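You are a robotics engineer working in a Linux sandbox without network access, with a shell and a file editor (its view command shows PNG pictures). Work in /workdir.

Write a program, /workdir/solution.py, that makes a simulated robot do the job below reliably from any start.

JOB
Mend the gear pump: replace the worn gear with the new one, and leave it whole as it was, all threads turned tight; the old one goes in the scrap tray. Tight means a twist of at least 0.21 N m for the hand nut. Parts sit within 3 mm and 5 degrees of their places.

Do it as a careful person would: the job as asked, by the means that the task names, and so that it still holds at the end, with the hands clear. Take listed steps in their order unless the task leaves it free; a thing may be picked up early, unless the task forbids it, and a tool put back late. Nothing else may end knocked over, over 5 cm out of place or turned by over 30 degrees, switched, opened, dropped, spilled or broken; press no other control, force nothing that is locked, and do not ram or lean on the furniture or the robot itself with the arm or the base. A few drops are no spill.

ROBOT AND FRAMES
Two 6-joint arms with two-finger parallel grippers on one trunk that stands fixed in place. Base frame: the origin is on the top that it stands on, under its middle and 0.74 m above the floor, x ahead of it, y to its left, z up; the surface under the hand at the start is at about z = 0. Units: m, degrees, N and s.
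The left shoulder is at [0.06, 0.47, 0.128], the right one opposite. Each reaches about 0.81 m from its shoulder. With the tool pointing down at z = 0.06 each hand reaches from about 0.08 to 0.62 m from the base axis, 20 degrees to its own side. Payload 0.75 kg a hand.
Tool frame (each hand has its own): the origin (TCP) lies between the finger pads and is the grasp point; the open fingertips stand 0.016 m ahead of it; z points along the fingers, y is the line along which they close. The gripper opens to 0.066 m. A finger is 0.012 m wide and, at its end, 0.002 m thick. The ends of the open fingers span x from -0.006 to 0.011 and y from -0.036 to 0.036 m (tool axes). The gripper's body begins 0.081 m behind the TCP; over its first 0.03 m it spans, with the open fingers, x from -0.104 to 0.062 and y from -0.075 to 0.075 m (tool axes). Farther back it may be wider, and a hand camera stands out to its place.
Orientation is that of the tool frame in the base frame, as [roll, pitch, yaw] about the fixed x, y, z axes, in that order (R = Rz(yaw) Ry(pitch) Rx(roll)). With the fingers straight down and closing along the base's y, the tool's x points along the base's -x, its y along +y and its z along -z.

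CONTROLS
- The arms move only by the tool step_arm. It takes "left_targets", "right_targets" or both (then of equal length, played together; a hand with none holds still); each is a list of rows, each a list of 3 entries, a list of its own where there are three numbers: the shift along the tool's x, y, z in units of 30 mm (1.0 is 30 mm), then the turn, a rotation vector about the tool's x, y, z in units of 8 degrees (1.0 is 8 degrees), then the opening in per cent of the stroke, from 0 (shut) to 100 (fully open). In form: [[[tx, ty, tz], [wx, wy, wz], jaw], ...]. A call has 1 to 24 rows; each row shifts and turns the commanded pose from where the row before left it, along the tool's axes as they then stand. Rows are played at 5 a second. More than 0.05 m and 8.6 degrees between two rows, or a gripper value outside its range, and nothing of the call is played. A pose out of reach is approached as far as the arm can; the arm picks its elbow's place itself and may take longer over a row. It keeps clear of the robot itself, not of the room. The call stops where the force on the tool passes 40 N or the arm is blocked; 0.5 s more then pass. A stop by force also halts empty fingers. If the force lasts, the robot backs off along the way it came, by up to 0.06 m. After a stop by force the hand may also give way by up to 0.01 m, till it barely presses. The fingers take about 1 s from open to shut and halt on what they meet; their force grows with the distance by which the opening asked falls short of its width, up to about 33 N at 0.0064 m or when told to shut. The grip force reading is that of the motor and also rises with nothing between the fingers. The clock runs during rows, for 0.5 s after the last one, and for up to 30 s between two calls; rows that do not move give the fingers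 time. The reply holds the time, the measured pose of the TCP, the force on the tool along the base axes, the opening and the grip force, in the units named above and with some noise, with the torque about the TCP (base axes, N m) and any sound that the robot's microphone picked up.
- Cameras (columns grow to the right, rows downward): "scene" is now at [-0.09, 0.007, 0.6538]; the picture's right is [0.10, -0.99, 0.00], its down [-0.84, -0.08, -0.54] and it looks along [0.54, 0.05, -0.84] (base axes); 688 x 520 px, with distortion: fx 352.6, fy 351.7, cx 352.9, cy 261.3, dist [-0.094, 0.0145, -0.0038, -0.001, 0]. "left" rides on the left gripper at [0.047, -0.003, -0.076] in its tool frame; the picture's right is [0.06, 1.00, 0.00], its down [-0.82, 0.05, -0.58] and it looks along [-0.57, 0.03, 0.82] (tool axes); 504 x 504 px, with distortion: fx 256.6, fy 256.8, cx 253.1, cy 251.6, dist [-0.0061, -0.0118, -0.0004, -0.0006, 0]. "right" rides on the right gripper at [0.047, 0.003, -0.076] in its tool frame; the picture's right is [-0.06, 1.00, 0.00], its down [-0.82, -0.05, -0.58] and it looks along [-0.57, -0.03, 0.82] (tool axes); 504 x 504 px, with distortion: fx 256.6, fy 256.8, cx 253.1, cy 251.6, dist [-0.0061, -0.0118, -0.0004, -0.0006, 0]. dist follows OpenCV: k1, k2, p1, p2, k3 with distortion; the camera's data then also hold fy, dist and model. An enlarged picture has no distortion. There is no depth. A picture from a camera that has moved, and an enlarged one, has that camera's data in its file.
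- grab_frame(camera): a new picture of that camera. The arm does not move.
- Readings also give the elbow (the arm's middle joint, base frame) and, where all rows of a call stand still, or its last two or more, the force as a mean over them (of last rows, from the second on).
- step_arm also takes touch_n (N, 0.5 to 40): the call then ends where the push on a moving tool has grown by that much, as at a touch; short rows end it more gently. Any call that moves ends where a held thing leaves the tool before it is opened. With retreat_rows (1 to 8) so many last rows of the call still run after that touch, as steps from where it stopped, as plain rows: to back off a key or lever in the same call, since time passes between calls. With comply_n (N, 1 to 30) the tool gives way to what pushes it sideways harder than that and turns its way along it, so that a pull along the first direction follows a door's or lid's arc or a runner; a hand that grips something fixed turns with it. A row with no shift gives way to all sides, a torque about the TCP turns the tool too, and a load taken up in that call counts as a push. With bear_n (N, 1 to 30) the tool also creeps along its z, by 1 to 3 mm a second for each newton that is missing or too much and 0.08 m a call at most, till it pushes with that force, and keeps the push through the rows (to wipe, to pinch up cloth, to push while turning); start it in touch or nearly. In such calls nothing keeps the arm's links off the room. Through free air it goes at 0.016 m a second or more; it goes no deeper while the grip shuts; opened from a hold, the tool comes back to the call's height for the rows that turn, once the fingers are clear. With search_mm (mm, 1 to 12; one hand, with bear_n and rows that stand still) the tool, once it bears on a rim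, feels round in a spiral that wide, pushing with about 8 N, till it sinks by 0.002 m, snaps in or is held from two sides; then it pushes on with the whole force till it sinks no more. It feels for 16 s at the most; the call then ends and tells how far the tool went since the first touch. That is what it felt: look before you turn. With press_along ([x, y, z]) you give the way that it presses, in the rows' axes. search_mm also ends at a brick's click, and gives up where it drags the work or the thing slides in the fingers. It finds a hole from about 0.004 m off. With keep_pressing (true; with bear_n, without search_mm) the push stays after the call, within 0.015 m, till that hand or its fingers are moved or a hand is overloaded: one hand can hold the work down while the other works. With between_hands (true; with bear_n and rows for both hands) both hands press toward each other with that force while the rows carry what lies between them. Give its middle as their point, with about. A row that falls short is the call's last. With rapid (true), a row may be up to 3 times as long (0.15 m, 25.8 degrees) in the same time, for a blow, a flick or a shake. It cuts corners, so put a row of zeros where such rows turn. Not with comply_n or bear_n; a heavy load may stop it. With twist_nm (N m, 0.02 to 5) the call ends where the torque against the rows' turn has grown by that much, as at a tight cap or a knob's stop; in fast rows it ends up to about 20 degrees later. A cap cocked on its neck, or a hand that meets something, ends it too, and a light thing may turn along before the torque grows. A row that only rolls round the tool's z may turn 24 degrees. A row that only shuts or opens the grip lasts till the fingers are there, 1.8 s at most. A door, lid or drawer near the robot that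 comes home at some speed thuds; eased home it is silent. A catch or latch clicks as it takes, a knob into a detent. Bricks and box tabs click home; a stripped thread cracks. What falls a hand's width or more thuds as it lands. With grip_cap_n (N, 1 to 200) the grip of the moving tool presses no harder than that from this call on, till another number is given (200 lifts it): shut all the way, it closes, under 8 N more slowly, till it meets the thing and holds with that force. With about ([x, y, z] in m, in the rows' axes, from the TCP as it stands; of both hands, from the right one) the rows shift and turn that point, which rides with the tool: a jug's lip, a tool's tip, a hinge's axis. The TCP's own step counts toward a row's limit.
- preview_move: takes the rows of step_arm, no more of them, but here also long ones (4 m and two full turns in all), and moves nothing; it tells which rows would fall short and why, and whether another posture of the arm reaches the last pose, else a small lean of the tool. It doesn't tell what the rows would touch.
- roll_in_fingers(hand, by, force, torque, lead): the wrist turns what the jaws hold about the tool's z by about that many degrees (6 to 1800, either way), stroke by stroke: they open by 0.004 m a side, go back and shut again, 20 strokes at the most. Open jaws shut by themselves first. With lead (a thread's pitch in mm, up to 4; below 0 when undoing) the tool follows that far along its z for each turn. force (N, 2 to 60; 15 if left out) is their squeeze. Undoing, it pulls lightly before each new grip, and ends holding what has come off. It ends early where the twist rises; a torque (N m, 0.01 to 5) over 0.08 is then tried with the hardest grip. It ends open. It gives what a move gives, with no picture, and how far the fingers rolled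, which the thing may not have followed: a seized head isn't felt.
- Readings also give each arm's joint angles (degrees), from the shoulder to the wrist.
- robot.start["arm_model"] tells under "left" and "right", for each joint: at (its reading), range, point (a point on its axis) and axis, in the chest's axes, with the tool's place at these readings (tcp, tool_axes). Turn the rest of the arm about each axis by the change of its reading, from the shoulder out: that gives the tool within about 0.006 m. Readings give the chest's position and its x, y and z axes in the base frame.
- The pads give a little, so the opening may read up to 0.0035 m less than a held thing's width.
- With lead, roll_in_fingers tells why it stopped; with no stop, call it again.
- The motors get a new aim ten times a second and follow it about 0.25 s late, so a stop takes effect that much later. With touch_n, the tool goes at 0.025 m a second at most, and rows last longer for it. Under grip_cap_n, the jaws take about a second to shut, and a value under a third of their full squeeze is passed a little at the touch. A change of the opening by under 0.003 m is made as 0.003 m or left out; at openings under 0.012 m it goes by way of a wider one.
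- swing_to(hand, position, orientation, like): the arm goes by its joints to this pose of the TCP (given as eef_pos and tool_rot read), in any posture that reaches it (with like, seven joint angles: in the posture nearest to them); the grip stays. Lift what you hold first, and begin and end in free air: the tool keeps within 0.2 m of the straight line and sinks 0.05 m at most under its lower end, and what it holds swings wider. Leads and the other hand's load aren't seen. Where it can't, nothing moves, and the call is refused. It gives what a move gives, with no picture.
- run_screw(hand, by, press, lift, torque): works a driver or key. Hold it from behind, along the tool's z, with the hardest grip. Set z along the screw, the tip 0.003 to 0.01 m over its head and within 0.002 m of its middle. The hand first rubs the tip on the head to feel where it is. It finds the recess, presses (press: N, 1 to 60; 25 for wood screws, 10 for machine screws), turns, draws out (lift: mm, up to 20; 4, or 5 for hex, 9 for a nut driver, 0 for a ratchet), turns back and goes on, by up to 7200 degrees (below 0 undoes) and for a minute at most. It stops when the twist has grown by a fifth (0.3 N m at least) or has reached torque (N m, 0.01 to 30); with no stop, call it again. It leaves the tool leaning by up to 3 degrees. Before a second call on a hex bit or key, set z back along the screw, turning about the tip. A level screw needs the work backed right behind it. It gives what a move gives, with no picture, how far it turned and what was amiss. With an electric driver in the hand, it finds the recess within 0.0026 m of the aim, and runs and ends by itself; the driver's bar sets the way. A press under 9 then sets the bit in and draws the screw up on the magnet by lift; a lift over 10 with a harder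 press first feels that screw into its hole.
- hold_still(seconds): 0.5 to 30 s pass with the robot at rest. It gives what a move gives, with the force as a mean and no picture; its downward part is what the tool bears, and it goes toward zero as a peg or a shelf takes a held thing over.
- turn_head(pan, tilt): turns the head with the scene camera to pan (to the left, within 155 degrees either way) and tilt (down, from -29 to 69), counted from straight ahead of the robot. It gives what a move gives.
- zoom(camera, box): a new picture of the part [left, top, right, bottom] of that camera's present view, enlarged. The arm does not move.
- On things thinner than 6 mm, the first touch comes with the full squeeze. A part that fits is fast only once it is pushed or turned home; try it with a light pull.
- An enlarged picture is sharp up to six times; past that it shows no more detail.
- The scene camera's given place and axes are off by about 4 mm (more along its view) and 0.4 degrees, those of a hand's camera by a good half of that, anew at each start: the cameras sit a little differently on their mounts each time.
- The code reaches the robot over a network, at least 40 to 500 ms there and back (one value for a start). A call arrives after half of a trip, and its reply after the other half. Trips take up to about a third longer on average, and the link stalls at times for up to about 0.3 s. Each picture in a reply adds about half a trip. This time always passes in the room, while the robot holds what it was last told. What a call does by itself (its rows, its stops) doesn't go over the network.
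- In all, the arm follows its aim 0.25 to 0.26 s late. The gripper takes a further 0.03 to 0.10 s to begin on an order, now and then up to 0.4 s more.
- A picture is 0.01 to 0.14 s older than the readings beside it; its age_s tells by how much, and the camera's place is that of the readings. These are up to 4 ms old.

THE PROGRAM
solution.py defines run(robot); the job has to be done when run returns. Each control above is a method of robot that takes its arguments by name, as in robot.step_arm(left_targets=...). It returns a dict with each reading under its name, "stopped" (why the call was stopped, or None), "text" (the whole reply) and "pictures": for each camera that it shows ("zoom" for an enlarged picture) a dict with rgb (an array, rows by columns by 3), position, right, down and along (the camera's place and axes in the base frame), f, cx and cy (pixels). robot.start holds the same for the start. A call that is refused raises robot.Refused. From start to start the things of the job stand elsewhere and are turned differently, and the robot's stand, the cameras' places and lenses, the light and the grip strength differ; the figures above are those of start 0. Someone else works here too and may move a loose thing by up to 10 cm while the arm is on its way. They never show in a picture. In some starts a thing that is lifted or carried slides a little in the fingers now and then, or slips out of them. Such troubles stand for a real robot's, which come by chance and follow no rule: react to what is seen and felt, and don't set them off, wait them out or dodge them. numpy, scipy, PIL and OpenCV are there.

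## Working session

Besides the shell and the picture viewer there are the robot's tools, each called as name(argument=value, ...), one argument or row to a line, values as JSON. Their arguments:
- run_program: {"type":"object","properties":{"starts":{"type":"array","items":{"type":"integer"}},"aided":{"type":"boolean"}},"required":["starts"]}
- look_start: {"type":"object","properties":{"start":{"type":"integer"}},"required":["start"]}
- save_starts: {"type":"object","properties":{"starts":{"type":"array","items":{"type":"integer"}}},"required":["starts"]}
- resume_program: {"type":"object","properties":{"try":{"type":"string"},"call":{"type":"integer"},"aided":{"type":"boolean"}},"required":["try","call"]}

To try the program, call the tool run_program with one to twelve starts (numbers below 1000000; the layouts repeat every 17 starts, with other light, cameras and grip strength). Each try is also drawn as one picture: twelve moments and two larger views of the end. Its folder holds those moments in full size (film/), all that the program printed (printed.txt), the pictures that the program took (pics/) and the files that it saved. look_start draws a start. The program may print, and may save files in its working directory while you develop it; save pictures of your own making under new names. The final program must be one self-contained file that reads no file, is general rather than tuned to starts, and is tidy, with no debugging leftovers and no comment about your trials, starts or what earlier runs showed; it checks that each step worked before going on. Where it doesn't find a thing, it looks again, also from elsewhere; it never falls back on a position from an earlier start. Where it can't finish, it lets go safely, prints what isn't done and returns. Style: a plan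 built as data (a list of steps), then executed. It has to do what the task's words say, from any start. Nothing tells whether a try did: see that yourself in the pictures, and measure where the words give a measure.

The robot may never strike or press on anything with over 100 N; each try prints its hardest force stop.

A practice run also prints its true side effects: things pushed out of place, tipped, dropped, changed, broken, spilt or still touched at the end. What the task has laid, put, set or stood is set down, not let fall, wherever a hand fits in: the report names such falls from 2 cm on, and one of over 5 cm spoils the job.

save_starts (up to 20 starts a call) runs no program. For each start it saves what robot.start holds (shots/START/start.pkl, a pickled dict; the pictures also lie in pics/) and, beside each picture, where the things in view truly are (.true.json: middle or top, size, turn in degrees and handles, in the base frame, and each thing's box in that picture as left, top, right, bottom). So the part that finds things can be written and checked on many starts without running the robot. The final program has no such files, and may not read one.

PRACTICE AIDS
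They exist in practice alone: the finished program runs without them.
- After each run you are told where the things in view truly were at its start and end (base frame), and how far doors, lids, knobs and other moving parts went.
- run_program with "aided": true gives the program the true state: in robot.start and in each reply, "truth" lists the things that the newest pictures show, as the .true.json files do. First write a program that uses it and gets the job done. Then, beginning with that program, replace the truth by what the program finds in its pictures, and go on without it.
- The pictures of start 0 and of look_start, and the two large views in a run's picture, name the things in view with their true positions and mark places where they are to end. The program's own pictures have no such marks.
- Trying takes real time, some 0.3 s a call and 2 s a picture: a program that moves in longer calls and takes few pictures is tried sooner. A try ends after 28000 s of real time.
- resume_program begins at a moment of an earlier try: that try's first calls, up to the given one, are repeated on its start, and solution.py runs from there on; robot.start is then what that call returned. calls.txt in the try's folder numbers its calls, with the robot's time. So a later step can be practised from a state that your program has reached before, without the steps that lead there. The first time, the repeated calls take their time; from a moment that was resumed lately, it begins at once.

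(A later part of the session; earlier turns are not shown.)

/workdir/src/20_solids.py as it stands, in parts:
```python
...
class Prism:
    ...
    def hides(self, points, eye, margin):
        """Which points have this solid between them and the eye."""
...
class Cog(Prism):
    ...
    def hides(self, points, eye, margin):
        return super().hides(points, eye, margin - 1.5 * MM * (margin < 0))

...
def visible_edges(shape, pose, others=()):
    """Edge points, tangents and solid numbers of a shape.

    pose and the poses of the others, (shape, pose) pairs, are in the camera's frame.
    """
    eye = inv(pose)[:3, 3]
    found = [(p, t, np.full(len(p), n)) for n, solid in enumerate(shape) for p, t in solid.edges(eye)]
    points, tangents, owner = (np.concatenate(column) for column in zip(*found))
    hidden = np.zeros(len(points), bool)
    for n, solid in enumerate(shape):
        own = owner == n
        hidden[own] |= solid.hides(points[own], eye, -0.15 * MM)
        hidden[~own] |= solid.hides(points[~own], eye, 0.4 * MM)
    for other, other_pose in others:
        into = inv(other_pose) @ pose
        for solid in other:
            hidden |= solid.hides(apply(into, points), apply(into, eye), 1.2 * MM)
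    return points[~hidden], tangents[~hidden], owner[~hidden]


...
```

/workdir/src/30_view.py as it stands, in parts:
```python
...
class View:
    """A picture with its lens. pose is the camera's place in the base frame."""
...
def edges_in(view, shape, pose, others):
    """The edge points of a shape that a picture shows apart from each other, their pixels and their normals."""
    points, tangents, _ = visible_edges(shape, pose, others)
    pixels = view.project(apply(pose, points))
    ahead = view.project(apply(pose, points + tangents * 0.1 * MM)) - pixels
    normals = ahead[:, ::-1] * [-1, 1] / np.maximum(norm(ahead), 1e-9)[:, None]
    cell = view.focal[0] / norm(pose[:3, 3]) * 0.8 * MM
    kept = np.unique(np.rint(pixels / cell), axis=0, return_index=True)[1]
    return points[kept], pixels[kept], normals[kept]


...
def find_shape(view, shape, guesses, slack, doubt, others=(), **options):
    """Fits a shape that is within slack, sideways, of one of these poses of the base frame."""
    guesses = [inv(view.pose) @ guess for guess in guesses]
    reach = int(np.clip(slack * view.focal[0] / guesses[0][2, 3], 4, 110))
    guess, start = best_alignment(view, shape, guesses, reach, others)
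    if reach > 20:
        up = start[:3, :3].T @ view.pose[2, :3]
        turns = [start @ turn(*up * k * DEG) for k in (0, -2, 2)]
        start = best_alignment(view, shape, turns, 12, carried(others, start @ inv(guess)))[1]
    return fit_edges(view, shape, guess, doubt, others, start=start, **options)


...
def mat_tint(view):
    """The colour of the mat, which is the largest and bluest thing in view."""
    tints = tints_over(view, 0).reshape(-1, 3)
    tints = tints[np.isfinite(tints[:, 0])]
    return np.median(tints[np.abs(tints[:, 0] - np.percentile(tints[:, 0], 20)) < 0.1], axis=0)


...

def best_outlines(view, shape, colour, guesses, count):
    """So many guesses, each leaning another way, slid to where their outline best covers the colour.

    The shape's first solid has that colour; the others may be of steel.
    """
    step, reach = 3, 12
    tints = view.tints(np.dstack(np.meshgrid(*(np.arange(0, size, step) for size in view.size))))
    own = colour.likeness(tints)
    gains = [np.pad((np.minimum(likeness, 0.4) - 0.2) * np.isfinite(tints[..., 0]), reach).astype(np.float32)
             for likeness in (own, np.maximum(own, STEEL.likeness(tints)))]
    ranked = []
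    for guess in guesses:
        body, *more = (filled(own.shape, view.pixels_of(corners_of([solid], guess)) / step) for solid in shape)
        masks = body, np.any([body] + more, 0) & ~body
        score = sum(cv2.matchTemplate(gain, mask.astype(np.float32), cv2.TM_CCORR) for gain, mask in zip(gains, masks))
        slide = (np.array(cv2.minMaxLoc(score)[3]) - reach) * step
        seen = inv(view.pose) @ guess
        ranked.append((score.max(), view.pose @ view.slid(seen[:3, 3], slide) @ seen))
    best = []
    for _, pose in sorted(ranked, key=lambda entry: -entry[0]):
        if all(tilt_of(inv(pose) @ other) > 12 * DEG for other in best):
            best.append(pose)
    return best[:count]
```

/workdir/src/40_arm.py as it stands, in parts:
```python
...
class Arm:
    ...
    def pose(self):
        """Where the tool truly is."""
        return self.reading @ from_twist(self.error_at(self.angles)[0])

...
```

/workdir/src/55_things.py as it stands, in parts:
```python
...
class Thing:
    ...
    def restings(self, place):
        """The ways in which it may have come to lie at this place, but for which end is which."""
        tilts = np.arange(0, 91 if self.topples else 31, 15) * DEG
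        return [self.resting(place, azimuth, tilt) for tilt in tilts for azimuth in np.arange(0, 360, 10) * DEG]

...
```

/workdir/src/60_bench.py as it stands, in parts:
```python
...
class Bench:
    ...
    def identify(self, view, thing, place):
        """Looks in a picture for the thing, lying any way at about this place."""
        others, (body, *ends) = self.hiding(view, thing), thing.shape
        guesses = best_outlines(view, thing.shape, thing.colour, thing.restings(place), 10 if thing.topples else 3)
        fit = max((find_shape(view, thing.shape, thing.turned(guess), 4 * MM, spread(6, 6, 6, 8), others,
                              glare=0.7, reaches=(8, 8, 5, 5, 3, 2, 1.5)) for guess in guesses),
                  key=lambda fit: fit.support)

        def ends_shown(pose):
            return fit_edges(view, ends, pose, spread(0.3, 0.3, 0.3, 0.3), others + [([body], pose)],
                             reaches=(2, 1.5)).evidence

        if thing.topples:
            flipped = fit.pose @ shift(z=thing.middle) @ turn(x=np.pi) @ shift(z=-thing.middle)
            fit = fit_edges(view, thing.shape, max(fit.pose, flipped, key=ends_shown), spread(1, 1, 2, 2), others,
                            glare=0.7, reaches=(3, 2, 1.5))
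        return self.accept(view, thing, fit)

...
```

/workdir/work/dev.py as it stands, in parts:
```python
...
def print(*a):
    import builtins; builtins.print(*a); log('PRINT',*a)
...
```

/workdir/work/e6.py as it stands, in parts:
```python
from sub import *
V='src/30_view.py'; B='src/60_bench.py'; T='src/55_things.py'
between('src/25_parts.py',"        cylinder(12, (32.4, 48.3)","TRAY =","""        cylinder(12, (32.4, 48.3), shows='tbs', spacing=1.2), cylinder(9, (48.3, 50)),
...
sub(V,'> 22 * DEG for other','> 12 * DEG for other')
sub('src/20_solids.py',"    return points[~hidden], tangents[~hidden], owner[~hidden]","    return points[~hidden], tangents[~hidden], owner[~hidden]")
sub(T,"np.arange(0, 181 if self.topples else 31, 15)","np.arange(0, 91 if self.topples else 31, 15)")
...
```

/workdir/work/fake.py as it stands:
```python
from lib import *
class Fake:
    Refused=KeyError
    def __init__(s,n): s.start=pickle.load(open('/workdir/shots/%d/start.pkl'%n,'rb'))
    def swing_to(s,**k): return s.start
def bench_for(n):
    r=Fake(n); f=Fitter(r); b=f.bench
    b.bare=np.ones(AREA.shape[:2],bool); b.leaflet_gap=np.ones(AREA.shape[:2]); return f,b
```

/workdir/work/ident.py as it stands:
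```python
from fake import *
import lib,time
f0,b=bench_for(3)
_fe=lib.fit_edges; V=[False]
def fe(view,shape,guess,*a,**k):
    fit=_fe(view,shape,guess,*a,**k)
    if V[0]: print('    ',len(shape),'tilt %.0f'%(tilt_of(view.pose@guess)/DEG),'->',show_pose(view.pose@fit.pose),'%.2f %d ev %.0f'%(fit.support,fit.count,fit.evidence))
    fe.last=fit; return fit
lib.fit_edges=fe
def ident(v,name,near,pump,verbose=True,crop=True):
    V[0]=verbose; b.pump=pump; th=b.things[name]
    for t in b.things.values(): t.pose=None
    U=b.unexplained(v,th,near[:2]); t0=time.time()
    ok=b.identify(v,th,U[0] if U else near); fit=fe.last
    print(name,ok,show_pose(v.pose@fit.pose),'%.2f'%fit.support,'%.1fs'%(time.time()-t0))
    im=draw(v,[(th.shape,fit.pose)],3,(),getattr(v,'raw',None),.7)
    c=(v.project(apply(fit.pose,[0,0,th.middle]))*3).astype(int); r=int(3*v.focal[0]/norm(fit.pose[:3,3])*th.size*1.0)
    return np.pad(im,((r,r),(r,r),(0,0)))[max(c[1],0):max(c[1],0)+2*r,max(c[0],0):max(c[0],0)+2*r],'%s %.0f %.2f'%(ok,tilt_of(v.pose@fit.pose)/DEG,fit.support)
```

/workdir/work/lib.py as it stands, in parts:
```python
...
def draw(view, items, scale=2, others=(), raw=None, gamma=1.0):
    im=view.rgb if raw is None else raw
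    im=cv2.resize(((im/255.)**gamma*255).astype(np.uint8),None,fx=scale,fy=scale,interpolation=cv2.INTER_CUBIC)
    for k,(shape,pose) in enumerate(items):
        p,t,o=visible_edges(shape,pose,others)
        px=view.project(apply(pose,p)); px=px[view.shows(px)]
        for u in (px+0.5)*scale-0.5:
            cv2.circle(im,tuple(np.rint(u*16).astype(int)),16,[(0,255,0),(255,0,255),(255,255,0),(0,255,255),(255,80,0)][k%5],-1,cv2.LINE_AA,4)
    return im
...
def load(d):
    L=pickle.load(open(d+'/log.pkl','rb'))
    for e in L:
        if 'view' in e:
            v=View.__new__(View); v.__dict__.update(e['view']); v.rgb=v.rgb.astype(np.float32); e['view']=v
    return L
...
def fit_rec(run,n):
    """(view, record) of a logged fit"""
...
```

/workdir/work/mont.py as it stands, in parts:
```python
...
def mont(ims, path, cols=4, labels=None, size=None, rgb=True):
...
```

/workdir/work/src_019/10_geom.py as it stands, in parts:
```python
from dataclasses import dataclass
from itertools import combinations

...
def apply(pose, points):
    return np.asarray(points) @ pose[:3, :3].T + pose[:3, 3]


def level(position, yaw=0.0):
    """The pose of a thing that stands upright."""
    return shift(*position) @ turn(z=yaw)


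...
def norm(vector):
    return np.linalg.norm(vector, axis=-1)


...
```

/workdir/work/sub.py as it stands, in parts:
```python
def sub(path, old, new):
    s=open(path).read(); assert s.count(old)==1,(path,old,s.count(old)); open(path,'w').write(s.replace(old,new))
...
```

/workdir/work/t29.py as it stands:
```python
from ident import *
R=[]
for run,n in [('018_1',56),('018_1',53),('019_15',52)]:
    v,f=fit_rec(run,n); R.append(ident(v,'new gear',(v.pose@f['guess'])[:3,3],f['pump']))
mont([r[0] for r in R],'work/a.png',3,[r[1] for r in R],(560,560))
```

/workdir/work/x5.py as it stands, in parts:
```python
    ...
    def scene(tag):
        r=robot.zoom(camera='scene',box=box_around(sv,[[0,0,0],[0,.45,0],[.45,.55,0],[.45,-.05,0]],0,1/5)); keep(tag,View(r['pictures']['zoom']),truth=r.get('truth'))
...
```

View /workdir/work/a.png

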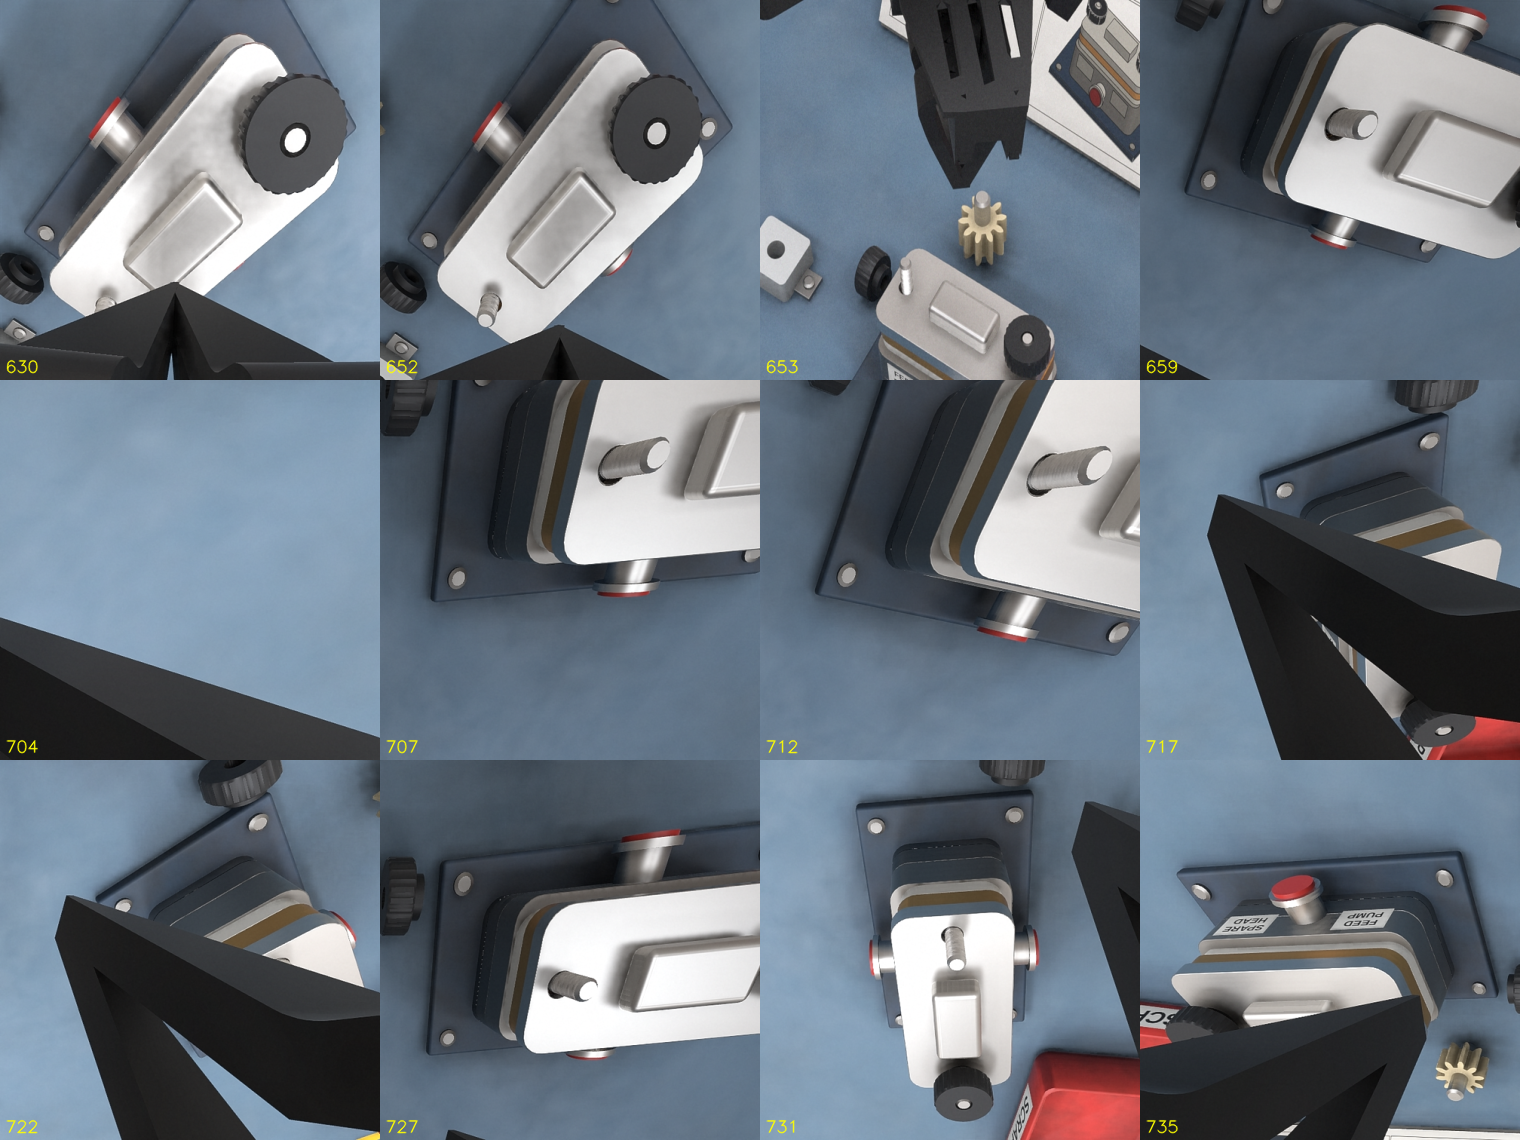

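```bash
cd /workdir; grep -E "recognise|=====" runs/019_start13/calls.log | head -5; grep -E "^    fit|=====" runs/019_start13/calls.log | awk '{print}' | cut -c1-110 | grep -E "=====|NUT|TRAY|COVER|PLATE" | head -90
```

```text
===== 0 find the pump
===== 1 take off the left nut
    recognise left nut True
    recognise left nut True
    recognise left nut True
===== 0 find the pump
===== 1 take off the left nut
    fit 7 NUT sup 0.85 n 71 [46.18  0.04 75.47] yaw 0.4 tilt [-0.75  0.22]  off [ 0.18  0.04  0.47 -0.22 -0.75
    fit 9 NUT sup 0.88 n 74 [46.18  0.02 75.  ] yaw 1.5 tilt [-1.15  0.16]  off [ 0.18  0.02 -0.47 -0.18 -1.14
    fit 10 NUT sup 0.87 n 67 [ 45.7    1.92 106.53] yaw -160.1 tilt [0.18 0.12]  off [ 0.39 -1.56 -0.03  0.01 
    fit 11 NUT sup 0.99 n 76 [108.55   2.52  29.87] yaw 1.0 tilt [0.86 0.78]  off [-0.41  0.12 -0.71  0.01 -0.
    fit 12 NUT sup 0.95 n 90 [111.73   4.32   0.46] yaw 0.4 tilt [ 0.89 -0.12]  off [-0.45 -0.57  0.8   0.05  
===== 2 take off the right nut
    fit 14 NUT sup 0.89 n 75 [-45.91  -0.01  75.15] yaw 0.8 tilt [-0.72 -0.1 ]  off [ 0.09 -0.01  0.15  0.1  -
    fit 16 NUT sup 0.79 n 66 [-45.8   -0.    75.01] yaw 0.1 tilt [-0.69  0.03]  off [ 0.2  -0.   -0.14 -0.03 -
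    fit 17 NUT sup 0.88 n 68 [-46.86  -0.73 104.77] yaw -171.1 tilt [-0.27 -0.08]  off [ 0.96  0.36 -0.2  -0.0
    fit 18 NUT sup 0.84 n 65 [-107.15   74.81   31.09] yaw 0.3 tilt [0.72 0.04]  off [-0.25  0.24 -0.43 -0.01 
    fit 19 NUT sup 0.98 n 93 [-102.93   75.28    1.52] yaw -0.8 tilt [ 0.68 -0.28]  off [-0.45 -0.29  0.71  0.
===== 3 lift off the cover
    fit 21 COVER sup 0.99 n 201 [-0.09 -0.   66.02] yaw 0.0 tilt [-0.    0.21]  off [-0.09 -0.    0.02 -0.21 -
    fit 23 COVER sup 0.97 n 197 [-0.07 -0.03 66.05] yaw -0.1 tilt [0.08 0.08]  off [-0.07 -0.03  0.03 -0.08  0
    fit 24 COVER sup 0.96 n 228 [ -1.42  -0.13 106.95] yaw 0.2 tilt [-0.08  0.06]  off [-0.52 -0.02  0.85 -0.0
    fit 25 COVER sup 0.97 n 232 [ -8.69 110.22  31.49] yaw 0.5 tilt [1.15 0.48]  off [-0.43  0.27 -0.73 -0.24 
    fit 26 COVER sup 1.00 n 263 [ -6.6  110.71   0.63] yaw 0.5 tilt [0.27 0.13]  off [-0.46 -0.06  0.21 -0.04 
===== 4 lift off the bearing plate
    fit 28 BEARING_PLATE sup 0.96 n 258 [-0.02  0.14 56.45] yaw 0.1 tilt [-0.41 -0.11]  off [-0.02  0.14  0.45
    fit 30 BEARING_PLATE sup 1.00 n 268 [ 0.04  0.05 56.22] yaw 0.0 tilt [0.   0.07]  off [ 0.04  0.05 -0.23 -
    fit 31 BEARING_PLATE sup 0.99 n 295 [ -1.35  -0.72 107.02] yaw 0.1 tilt [-0.06  0.11]  off [-0.08  0.74  0
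    fit 32 BEARING_PLATE sup 1.00 n 298 [ -9.37 201.89  31.29] yaw 0.3 tilt [1.29 0.1 ]  off [-0.44  0.2  -0.7
    fit 33 BEARING_PLATE sup 1.00 n 324 [ -6.4  200.63   1.42] yaw 0.4 tilt [ 0.27 -0.04]  off [-0.72 -0.16  0
===== 5 lift off the wear plate
    fit 35 WEAR_PLATE sup 0.91 n 249 [ 0.12  0.68 48.24] yaw 0.1 tilt [ 0.28 -0.05]  off [0.12 0.68 0.24 0.05 
    fit 37 WEAR_PLATE sup 0.88 n 242 [ 0.05  0.65 48.03] yaw 0.1 tilt [0.16 0.17]  off [ 0.05  0.65 -0.21 -0.1
    fit 38 WEAR_PLATE sup 0.97 n 287 [ -0.5    0.2  106.24] yaw 0.3 tilt [-0.24 -0.03]  off [-0.18 -0.06  0.37
    fit 39 WEAR_PLATE sup 0.99 n 293 [ 71.08 264.59  30.29] yaw 0.4 tilt [ 0.85 -0.33]  off [-0.48  0.25 -0.46
    fit 40 WEAR_PLATE sup 1.00 n 320 [ 74.08 262.37   2.17] yaw 0.4 tilt [ 0.27 -0.12]  off [-0.62 -0.05  0.2 
===== 6 find the worn gear
===== 7 put the worn gear in the scrap tray
    fit 50 TRAY sup 0.95 n 99 [-202.22   51.41   -3.95] yaw 11.8 tilt [ 0.15 -0.59]  off [ -4.27 -16.09  -3.95
    fit 53 TRAY sup 0.99 n 120 [-202.5    52.33    0.73] yaw 11.8 tilt [0.46 0.13]  off [-0.08  0.95  0.73 -0.
===== 8 put in the new gear
===== 9 put back the wear plate
    fit 66 WEAR_PLATE sup 1.00 n 320 [ 73.9  262.16   2.12] yaw 0.4 tilt [ 0.28 -0.08]  off [-0.18 -0.21  2.12
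    fit 67 WEAR_PLATE sup 1.00 n 320 [ 73.87 262.54   2.06] yaw 0.4 tilt [ 0.27 -0.16]  off [-0.03  0.38 -0.06
    fit 68 WEAR_PLATE sup 0.99 n 294 [ 72.56 265.07  25.12] yaw 0.5 tilt [ 0.76 -0.39]  off [ 0.39  0.81  0.34
    fit 69 WEAR_PLATE sup 1.00 n 295 [ -1.65   1.23 111.  ] yaw -0.0 tilt [0.72 0.42]  off [-0.88  0.35 -0.03 
    fit 72 WEAR_PLATE sup 0.98 n 289 [-0.6   0.91 96.3 ] yaw -0.0 tilt [-0.01 -0.09]  off [ 0.03  0.02 -0.11  
    fit 73 WEAR_PLATE sup 0.98 n 284 [-0.3   0.79 86.32] yaw 0.0 tilt [-0.07 -0.13]  off [-0.53  0.27 -0.01 -0
    fit 74 WEAR_PLATE sup 0.99 n 167 [ 0.04  0.28 47.43] yaw 0.0 tilt [ 0.25 -0.09]  off [-0.34  0.21 -0.61 -0
    fit 76 WEAR_PLATE sup 0.98 n 193 [ 0.08  0.13 47.54] yaw 0.0 tilt [0.47 0.01]  off [ 0.08  0.13 -0.46 -0.0
===== 10 put back the bearing plate
    fit 77 BEARING_PLATE sup 1.00 n 324 [ -6.25 200.56   1.63] yaw 0.4 tilt [0.24 0.04]  off [ 0.15 -0.06  1.6
    fit 78 BEARING_PLATE sup 1.00 n 324 [ -6.16 201.11   1.56] yaw 0.4 tilt [ 0.21 -0.  ]  off [ 0.09  0.55 -0
    fit 79 BEARING_PLATE sup 1.00 n 298 [ -8.5  201.94  21.81] yaw 0.4 tilt [0.45 0.05]  off [ 0.63  0.69  0.3
    fit 80 BEARING_PLATE sup 0.99 n 296 [ -3.02   0.17 112.28] yaw 0.1 tilt [1.15 0.71]  off [-1.02  0.11  0.0
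    fit 83 BEARING_PLATE sup 0.98 n 292 [-1.29 -0.1  97.51] yaw -0.2 tilt [0.41 0.25]  off [ 0.04  0.09 -0.11 
    fit 84 BEARING_PLATE sup 0.99 n 296 [-0.98 -0.2  86.85] yaw -0.0 tilt [0.1  0.24]  off [-0.46 -0.    0.08 
    fit 85 BEARING_PLATE sup 1.00 n 244 [-0.73 -0.24 56.13] yaw -0.1 tilt [0.03 0.05]  off [-0.31  0.37  0.2  
    fit 87 BEARING_PLATE sup 0.97 n 264 [-0.71 -0.53 56.4 ] yaw 0.0 tilt [-0.3  -0.14]  off [-0.71 -0.53  0.27
===== 11 put back the cover
    fit 88 COVER sup 1.00 n 263 [ -6.04 110.35   0.61] yaw 0.5 tilt [0.23 0.23]  off [ 0.56 -0.36  0.61 -0.23 
    fit 89 COVER sup 1.00 n 263 [ -6.33 110.93   0.54] yaw 0.5 tilt [0.17 0.18]  off [-0.28  0.58 -0.07  0.05 
    fit 90 COVER sup 0.99 n 236 [ -7.62 111.14  20.77] yaw 0.6 tilt [0.3  0.34]  off [-0.12  0.48  0.18 -0.11 
    fit 91 COVER sup 0.96 n 228 [ -1.52   0.32 111.03] yaw -0.2 tilt [0.93 0.33]  off [-0.7  -0.39  0.03  0.11
    fit 94 COVER sup 0.97 n 230 [-0.86 -0.65 97.03] yaw 0.2 tilt [0.17 0.31]  off [ 0.02  0.11 -0.1   0.05 -0.
    fit 95 COVER sup 0.96 n 229 [-0.73 -0.07 87.43] yaw 0.1 tilt [ 0.12 -0.05]  off [-0.64  0.39 -0.27 -0.16  
    fit 96 COVER sup 0.96 n 176 [-0.43  0.21 66.24] yaw 0.1 tilt [ 0.12 -0.14]  off [-0.46  0.13  0.35  0.01  
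    fit 98 COVER sup 0.99 n 205 [-0.3   0.25 65.9 ] yaw 0.1 tilt [0.03 0.18]  off [-0.3   0.25 -0.34 -0.18  0.
===== 12 screw on the left nut
    fit 99 NUT sup 0.96 n 91 [111.82   4.77   0.91] yaw 1.7 tilt [ 0.67 -0.32]  off [0.09 0.45 0.91 0.33 0.66 
    fit 100 NUT sup 0.93 n 88 [111.6    5.12   0.5 ] yaw 1.6 tilt [ 0.36 -0.2 ]  off [-0.2   0.35 -0.41 -0.12 
    fit 101 NUT sup 0.91 n 72 [111.41   4.27  20.93] yaw -14.2 tilt [0.51 0.31]  off [-0.16  0.54 -0.03  0.   
    fit 102 NUT sup 0.89 n 70 [ 45.38  -0.53 111.6 ] yaw 0.1 tilt [0.73 0.59]  off [-0.59  0.04  0.04 -0.   -0
    fit 105 NUT sup 0.86 n 68 [45.42 -0.06 96.96] yaw 0.1 tilt [0.18 0.1 ]  off [ 0.06  0.02 -0.07  0.   -0.04
    fit 106 NUT sup 0.87 n 69 [45.84  0.59 86.63] yaw 0.3 tilt [-0.12 -0.08]  off [-0.4   0.48 -0.12 -0.01 -0.
    fit 107 NUT sup 0.91 n 72 [46.24  0.46 82.97] yaw 0.0 tilt [-0.31 -0.24]  off [-0.31  0.33  0.6  -0.01 -0.
    fit 109 NUT sup 0.84 n 80 [46.09  0.2  83.3 ] yaw 0.3 tilt [ 0.29 -0.22]  off [0.09 0.2  0.34 0.22 0.29 0.
    fit 111 NUT sup 0.85 n 81 [46.25 -0.03 83.41] yaw 0.5 tilt [-0.02 -0.15]  off [ 0.25 -0.03  0.1   0.15 -0.
    fit 113 NUT sup 0.88 n 73 [45.99  0.16 74.85] yaw 0.1 tilt [-0.44  0.19]  off [-0.01  0.16 -0.5  -0.19 -0.
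===== 13 screw on the right nut
    fit 114 NUT sup 0.96 n 91 [-103.21   74.85    1.92] yaw -0.3 tilt [ 0.33 -0.11]  off [-0.27 -0.44  1.92  0
    fit 115 NUT sup 0.88 n 84 [-102.93   74.38    1.64] yaw -0.0 tilt [-0.38  0.04]  off [ 0.28 -0.47 -0.28 -0
    fit 116 NUT sup 0.81 n 62 [-106.3    73.97   22.19] yaw -29.9 tilt [-0.01  0.15]  off [-0.29  0.44 -0.04 -
    fit 117 NUT sup 0.86 n 67 [-47.88   0.17 105.97] yaw -0.4 tilt [-0.65 -0.1 ]  off [-0.6   0.19 -0.51 -0.03
    fit 120 NUT sup 0.87 n 68 [-45.99   0.46  96.06] yaw -0.3 tilt [-0.24 -0.07]  off [ 0.08  0.02 -0.17 -0.02
    fit 121 NUT sup 0.90 n 70 [-46.38   0.24  85.86] yaw 0.2 tilt [-0.09  0.06]  off [-0.57  0.34  0.13 -0.02 
    fit 122 NUT sup 0.91 n 72 [-45.64   0.07  83.29] yaw 0.6 tilt [-0.18 -0.07]  off [-0.56  0.43  0.15  0.02 
    fit 124 NUT sup 0.87 n 83 [-45.59   0.04  83.81] yaw 0.2 tilt [-0.08 -0.41]  off [ 0.41  0.04  0.52  0.41 
    fit 126 NUT sup 0.72 n 68 [-45.02  -0.14  84.47] yaw -0.7 tilt [ 0.98 -0.53]  off [ 0.98 -0.14  0.66  0.52
    fit 127 NUT sup 0.69 n 66 [-45.05  -0.16  84.5 ] yaw -0.7 tilt [ 1.01 -0.47]  off [ 0.95 -0.16  0.5   0.46
    fit 129 NUT sup 0.84 n 80 [-45.52  -0.1   83.89] yaw 0.3 tilt [-0.02 -0.13]  off [ 0.48 -0.1   0.08  0.12 
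    fit 131 NUT sup 0.71 n 67 [-45.04  -0.16  84.36] yaw -0.6 tilt [ 1.08 -0.46]  off [ 0.96 -0.16  0.48  0.46
    fit 132 NUT sup 0.72 n 68 [-45.05  -0.07  84.38] yaw -0.6 tilt [ 1.02 -0.45]  off [ 0.95 -0.07  0.38  0.44
    fit 134 NUT sup 0.85 n 81 [-45.66  -0.18  83.86] yaw 0.4 tilt [-0.2  -0.22]  off [ 0.34 -0.18 -0.03  0.22 
    fit 136 NUT sup 0.74 n 70 [-45.    -0.12  84.58] yaw -0.9 tilt [ 1.   -0.52]  off [ 1.   -0.12  0.72  0.52
```

```bash
cd /workdir; cat > work/t31.py <<'E'
from ident import *
import json
R=[]
for run,n,name in [('019_13',12,'left nut'),('019_13',19,'left nut'),('019_13',26,'cover'),('019_13',33,'bearing plate'),('019_13',40,'wear plate'),('019_13',50,'tray')]:
    v,f=fit_rec(run,n); R.append(ident(v,name,(v.pose@f['pose'])[:3,3]*[1,1,0]+[.006,-.005,0],f['pump'],False))
S=pickle.load(open('shots/3/start.pkl','rb'))
pump=level((0.25,0.25,0),np.pi/2)
for t in json.load(open(glob.glob('shots/3/pics/*scene.true.json')[0])) if 0 else []: print(t)
for n in [630,652,653]:
    j=json.load(open('runs/009_start3/pics/%d_zoom.json'%n)); j['rgb']=cv2.imread('runs/009_start3/pics/%d_zoom.png'%n)[...,::-1]
    v=View(j); v.mat=mat_tint(v); v.raw=j['rgb'].astype(np.float32)
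    px={630:(20,277),652:(403-380,288),653:(875-760,272)}[n]; px=np.array(px)/380*v.size
    ray=v.pose[:3,:3]@np.r_[(px-v.centre)/v.focal,1]; p=v.pose[:3,3]+ray*(0.014-v.pose[2,3])/ray[2]; print(p)
    b.unexplained=lambda *a:[]
    R.append(ident(v,'left nut',p*[1,1,0],level((0,0,0),0),True))
mont([r[0] for r in R],'work/a.png',3,[r[1] for r in R],(460,460))
E
time work/py work/t31.py
```

```text
left nut True [209.67 335.67   0.34] yaw 78.7 tilt 1.3 [0.01 0.02 1.  ] 0.96 2.8s
left nut True [137.49 120.98   0.88] yaw 141.5 tilt 2.1 [-0.    0.04  1.  ] 0.96 3.2s
cover True [102.18 217.81   4.49] yaw 89.1 tilt 6.4 [-0.07  0.08  0.99] 0.65 1.2s
bearing plate False [  9.7  236.77  13.3 ] yaw 85.2 tilt 22.8 [0.19 0.34 0.92] 0.35 1.1s
wear plate False [-48.78 319.64   3.12] yaw -89.9 tilt 3.0 [0.05 0.01 1.  ] 0.43 1.0s
tray True [139.15  26.28  22.54] yaw 9.9 tilt 11.3 [0.19 0.02 0.98] 0.36 0.8s
[0.3  0.36 0.01]
     2 tilt 90 -> [303.3  353.5   19.02] yaw 22.3 tilt 89.9 [-0.29  0.96  0.  ] 0.42 53 ev -21
     2 tilt 30 -> [298.79 360.27   8.  ] yaw 110.1 tilt 20.9 [0.03 0.36 0.93] 0.52 55 ev 4
     2 tilt 75 -> [297.95 356.84  11.92] yaw -174.3 tilt 90.3 [ 0.1   1.   -0.01] 0.81 121 ev 93
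     2 tilt 30 -> [304.22 359.85  12.94] yaw 152.0 tilt 26.2 [-0.37  0.24  0.9 ] 0.42 38 ev -15
     2 tilt 45 -> [305.29 359.13  14.4 ] yaw 149.2 tilt 32.5 [-0.47  0.25  0.84] 0.48 47 ev -3
     2 tilt 45 -> [296.53 360.88   5.32] yaw 61.9 tilt 29.5 [0.19 0.45 0.87] 0.51 59 ev 3
     2 tilt 90 -> [296.59 370.65  22.95] yaw -58.7 tilt 81.8 [ 0.34 -0.93  0.14] 0.42 38 ev -14
     2 tilt 90 -> [299.48 379.47   9.82] yaw -115.9 tilt 88.1 [-0.08 -1.    0.03] 0.61 64 ev 23
     2 tilt 30 -> [293.19 368.65   0.69] yaw -48.0 tilt 21.5 [ 0.27 -0.24  0.93] 0.61 63 ev 22
     2 tilt 30 -> [298.17 360.6    7.18] yaw 78.9 tilt 21.9 [0.07 0.37 0.93] 0.58 63 ev 17
     1 tilt 90 -> [297.97 356.84  12.03] yaw -167.7 tilt 90.5 [ 0.1   1.   -0.01] 0.74 67 ev 44
     1 tilt 90 -> [300.15 378.93  11.8 ] yaw -174.3 tilt 89.7 [-0.1  -1.    0.01] 0.00 0 ev -0
     2 tilt 90 -> [297.9  356.73  12.11] yaw -160.9 tilt 90.8 [ 0.1   0.99 -0.01] 0.81 121 ev 93
left nut True [297.9  356.73  12.11] yaw -160.9 tilt 90.8 [ 0.1   0.99 -0.01] 0.81 1.8s
[0.3  0.36 0.01]
     2 tilt 45 -> [300.92 356.64  10.53] yaw 97.4 tilt 31.7 [-0.01  0.53  0.85] 0.58 68 ev 19
     2 tilt 45 -> [306.63 357.56  13.44] yaw 133.6 tilt 35.9 [-0.49  0.33  0.81] 0.43 46 ev -16
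     2 tilt 75 -> [299.79 354.43  13.53] yaw -109.5 tilt 91.1 [ 0.1   1.   -0.02] 0.82 135 ev 106
     2 tilt 75 -> [299.76 353.77  14.83] yaw -37.4 tilt 91.5 [ 0.1   0.99 -0.03] 0.88 146 ev 126
     2 tilt 90 -> [304.95 351.97  20.35] yaw 0.9 tilt 90.3 [-0.28  0.96 -0.01] 0.41 60 ev -26
     2 tilt 45 -> [300.37 356.3   11.16] yaw 79.6 tilt 31.9 [0.04 0.53 0.85] 0.65 76 ev 35
     2 tilt 45 -> [307.25 357.29  15.49] yaw 154.0 tilt 38.7 [-0.56  0.28  0.78] 0.38 41 ev -25
     2 tilt 90 -> [298.42 373.66  14.65] yaw -90.4 tilt 85.0 [ 0.23 -0.97  0.09] 0.36 41 ev -33
     2 tilt 30 -> [304.3  361.29   6.67] yaw 129.9 tilt 22.6 [-0.27  0.28  0.92] 0.48 49 ev -4
     2 tilt 90 -> [308.61 356.69  12.22] yaw 83.3 tilt 89.8 [-0.55  0.84  0.  ] 0.29 39 ev -55
     1 tilt 92 -> [299.78 353.78  14.81] yaw -35.3 tilt 91.4 [ 0.1   0.99 -0.02] 0.78 68 ev 49
     1 tilt 88 -> [301.94 375.86  14.23] yaw -37.4 tilt 88.5 [-0.1  -0.99  0.03] 0.00 0 ev -0
     2 tilt 92 -> [299.73 353.76  14.85] yaw -38.4 tilt 91.6 [ 0.1   0.99 -0.03] 0.87 145 ev 124
left nut True [299.73 353.76  14.85] yaw -38.4 tilt 91.6 [ 0.1   0.99 -0.03] 0.87 1.8s
[0.29 0.37 0.01]
     2 tilt 90 -> [291.12 360.34  15.68] yaw -32.3 tilt 90.9 [ 0.09  1.   -0.02] 0.79 143 ev 106
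     2 tilt 45 -> [296.74 365.09   6.85] yaw 120.5 tilt 45.7 [-0.39  0.6   0.7 ] 0.57 85 ev 21
     2 tilt 60 -> [296.06 364.41   8.03] yaw 117.5 tilt 46.5 [-0.4   0.61  0.69] 0.57 84 ev 21
     2 tilt 45 -> [296.36 364.79   7.35] yaw 100.6 tilt 45.5 [-0.38  0.6   0.7 ] 0.59 88 ev 27
     2 tilt 75 -> [292.36 361.39  13.81] yaw -176.9 tilt 90.3 [ 0.09  1.   -0.01] 0.80 143 ev 107
     2 tilt 90 -> [289.87 379.5   19.61] yaw -72.2 tilt 87.5 [-0.08 -1.    0.04] 0.71 103 ev 60
     2 tilt 75 -> [291.87 360.98  14.51] yaw -17.4 tilt 90.6 [ 0.09  1.   -0.01] 0.79 140 ev 102
     2 tilt 30 -> [294.56 363.43   9.85] yaw 87.4 tilt 43.1 [-0.35  0.59  0.73] 0.55 80 ev 14
     2 tilt 60 -> [293.14 366.04  13.04] yaw 100.3 tilt 65.3 [-0.13  0.9   0.42] 0.35 32 ev -27
     2 tilt 90 -> [290.68 359.97  16.39] yaw -105.0 tilt 90.9 [ 0.09  1.   -0.02] 0.81 143 ev 109
     1 tilt 91 -> [290.62 359.98  16.35] yaw -106.9 tilt 90.8 [ 0.09  1.   -0.01] 0.63 55 ev 23
     1 tilt 89 -> [292.65 382.08  16.04] yaw -105.0 tilt 89.1 [-0.09 -1.    0.02] 0.12 2 ev -13
     2 tilt 91 -> [290.66 359.94  16.43] yaw -104.0 tilt 91.0 [ 0.09  1.   -0.02] 0.82 146 ev 113
left nut True [290.66 359.94  16.43] yaw -104.0 tilt 91.0 [ 0.09  1.   -0.02] 0.82 2.3s
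real	0m16.899s
user	0m16.522s
sys	0m0.563s
```

View /workdir/work/a.png

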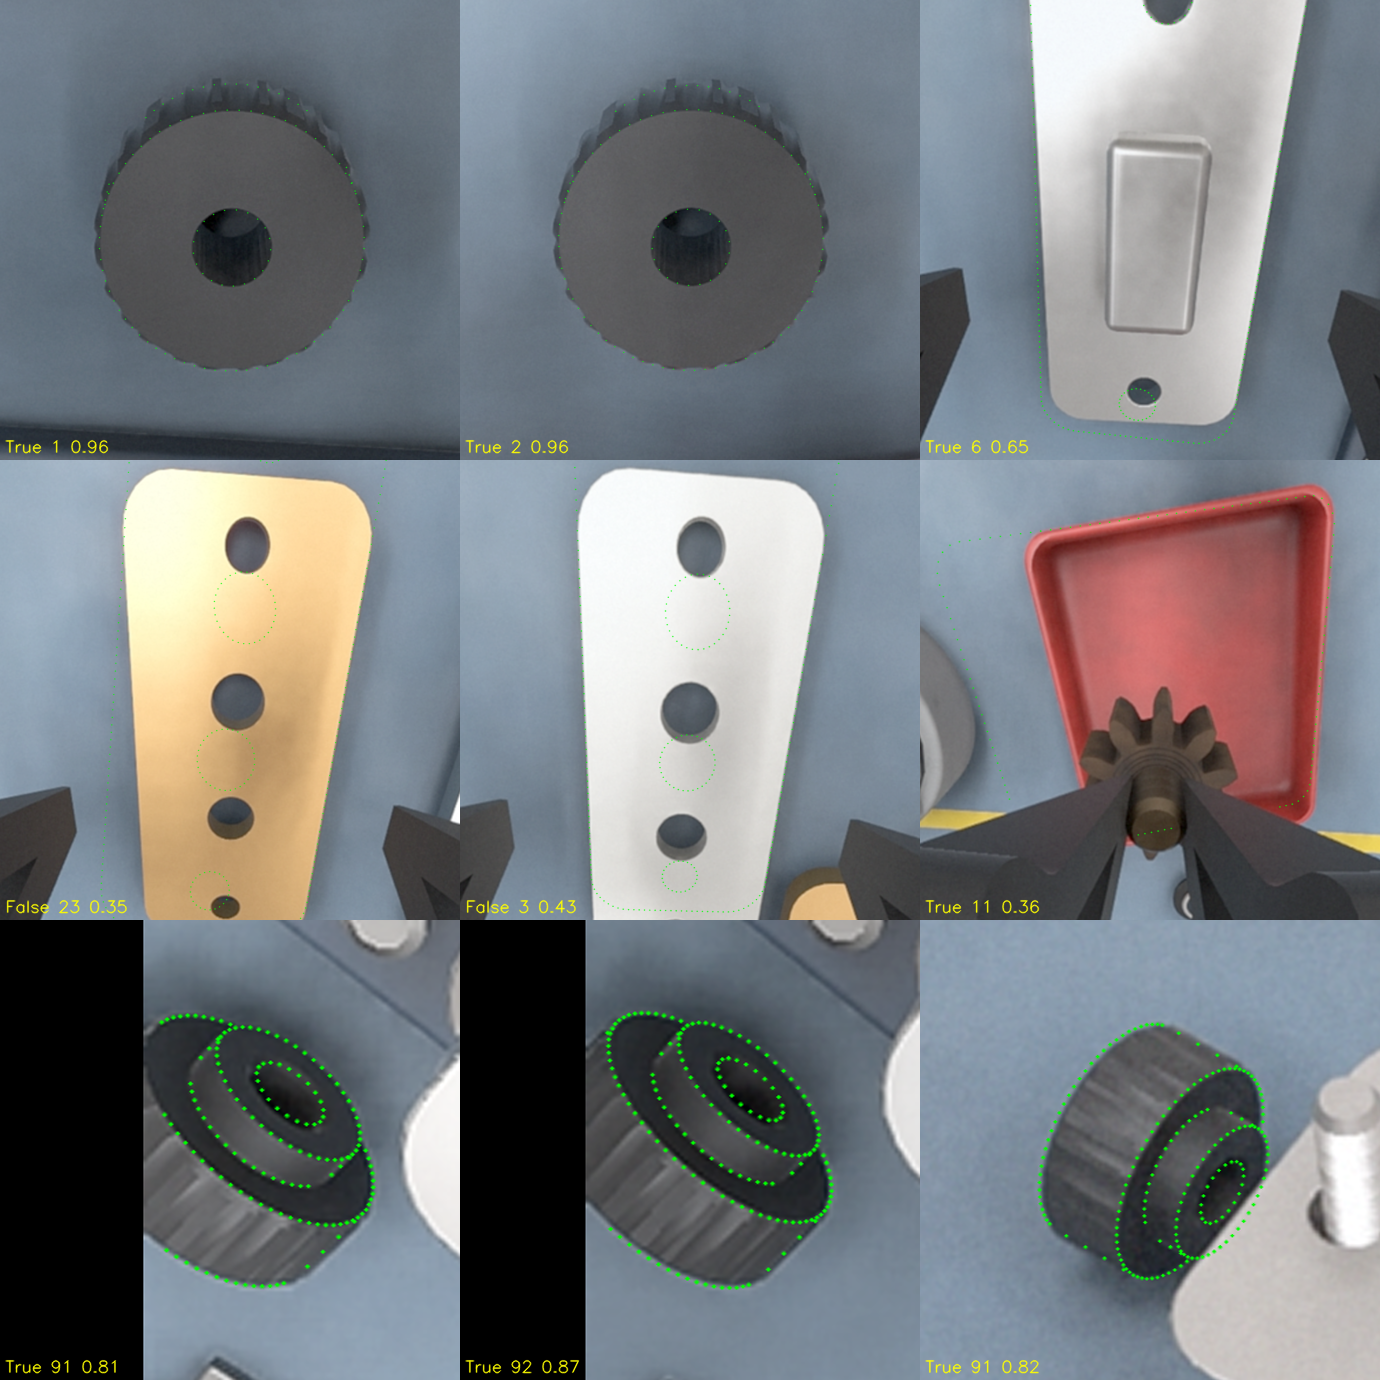

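```bash
cd /workdir; cat > work/e7.py <<'E'
from sub import *
sub('src/30_view.py','''def best_outlines(view, shape, colour, guesses, count):
    """So many guesses, each leaning another way, slid to where their outline best covers the colour.
''','''def best_outlines(view, shape, colour, guesses, slack):
    """Guesses that each lean another way, slid by up to slack so that their outline covers the colour; the best first.
''')
sub('src/30_view.py','''    step, reach = 3, 12
''','''    reach = 12
    step = max(2, slack * view.focal[0] / norm((guesses[0] - view.pose)[:3, 3]) / reach)
''')
sub('src/30_view.py','''            best.append(pose)
    return best[:count]''','''            best.append(pose)
            yield pose''')
sub('src/60_bench.py','''        guesses = best_outlines(view, thing.shape, thing.colour, thing.restings(place), 10 if thing.topples else 3)
''','''        rough = next(best_outlines(view, thing.shape, thing.colour, thing.restings(place)[::2], thing.size * 0.6))
        place = *apply(rough, [0, 0, thing.middle])[:2], place[2]
        guesses = islice(best_outlines(view, thing.shape, thing.colour, thing.restings(place), thing.size * 0.3),
                         10 if thing.topples else 3)
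''')
sub('src/10_geom.py','from itertools import combinations','from itertools import combinations, islice')
sub('work/ident.py','''    fe.last=fit; return fit''','''    return fit''')
sub('work/ident.py','''lib.fit_edges=fe''','''lib.fit_edges=fe
_acc=Bench.accept
def acc(s,v,t,fit): fe.last=fit; return _acc(s,v,t,fit)
Bench.accept=acc''')
sub('src/20_solids.py','''    """Edge points, tangents and solid numbers of a shape.''','''    """The points and tangents of a shape's edges that nothing hides.''')
sub('src/20_solids.py','return points[~hidden], tangents[~hidden], owner[~hidden]','return points[~hidden], tangents[~hidden]')
sub('src/30_view.py','points, tangents, _ = visible_edges','points, tangents = visible_edges')
sub('work/lib.py','p,t,o=visible_edges','p,t=visible_edges')
E
work/py work/e7.py; sed -i 's/level((0,0,0),0),True/level((0,0,0),0),False/' work/t31.py; time work/py work/t31.py; work/py work/t29.py | grep -v '^  '; work/py work/t31.py >/dev/null
```

```text
left nut True [209.71 335.57   0.22] yaw 50.2 tilt 1.5 [0.   0.03 1.  ] 0.96 2.9s
left nut True [137.3  121.18   1.06] yaw 29.9 tilt 1.8 [0.01 0.03 1.  ] 0.96 2.8s
cover True [102.56 218.2    0.63] yaw 90.1 tilt 0.3 [-0.  0.  1.] 1.00 1.1s
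bearing plate True [ 12.64 219.     1.42] yaw 90.1 tilt 0.3 [0. 0. 1.] 1.00 1.2s
wear plate True [-48.57 299.89   2.17] yaw 90.1 tilt 0.3 [0. 0. 1.] 1.00 1.2s
tray False [155.91  20.9    5.24] yaw -79.9 tilt 7.9 [0.14 0.   0.99] 0.60 0.9s
[0.3  0.36 0.01]
left nut True [297.9  356.69  12.18] yaw -159.8 tilt 90.8 [ 0.1   0.99 -0.01] 0.81 2.6s
[0.3  0.36 0.01]
left nut True [299.75 353.86  14.67] yaw -44.7 tilt 91.7 [ 0.1   0.99 -0.03] 0.89 2.6s
[0.29 0.37 0.01]
left nut True [290.63 359.92  16.47] yaw -134.6 tilt 90.9 [ 0.09  1.   -0.02] 0.83 3.2s
new gear True [379.05 176.68  15.41] yaw 97.2 tilt 62.1 [-0.12  0.88  0.47] 0.86 2.9s
new gear True [366.29 275.96   2.58] yaw 57.5 tilt 0.2 [0. 0. 1.] 0.98 2.7s
new gear True [209.01 408.74  18.47] yaw 88.3 tilt 89.8 [-1.    0.04  0.  ] 0.75 3.0s
real	0m19.422s
user	0m19.055s
sys	0m0.548s
```

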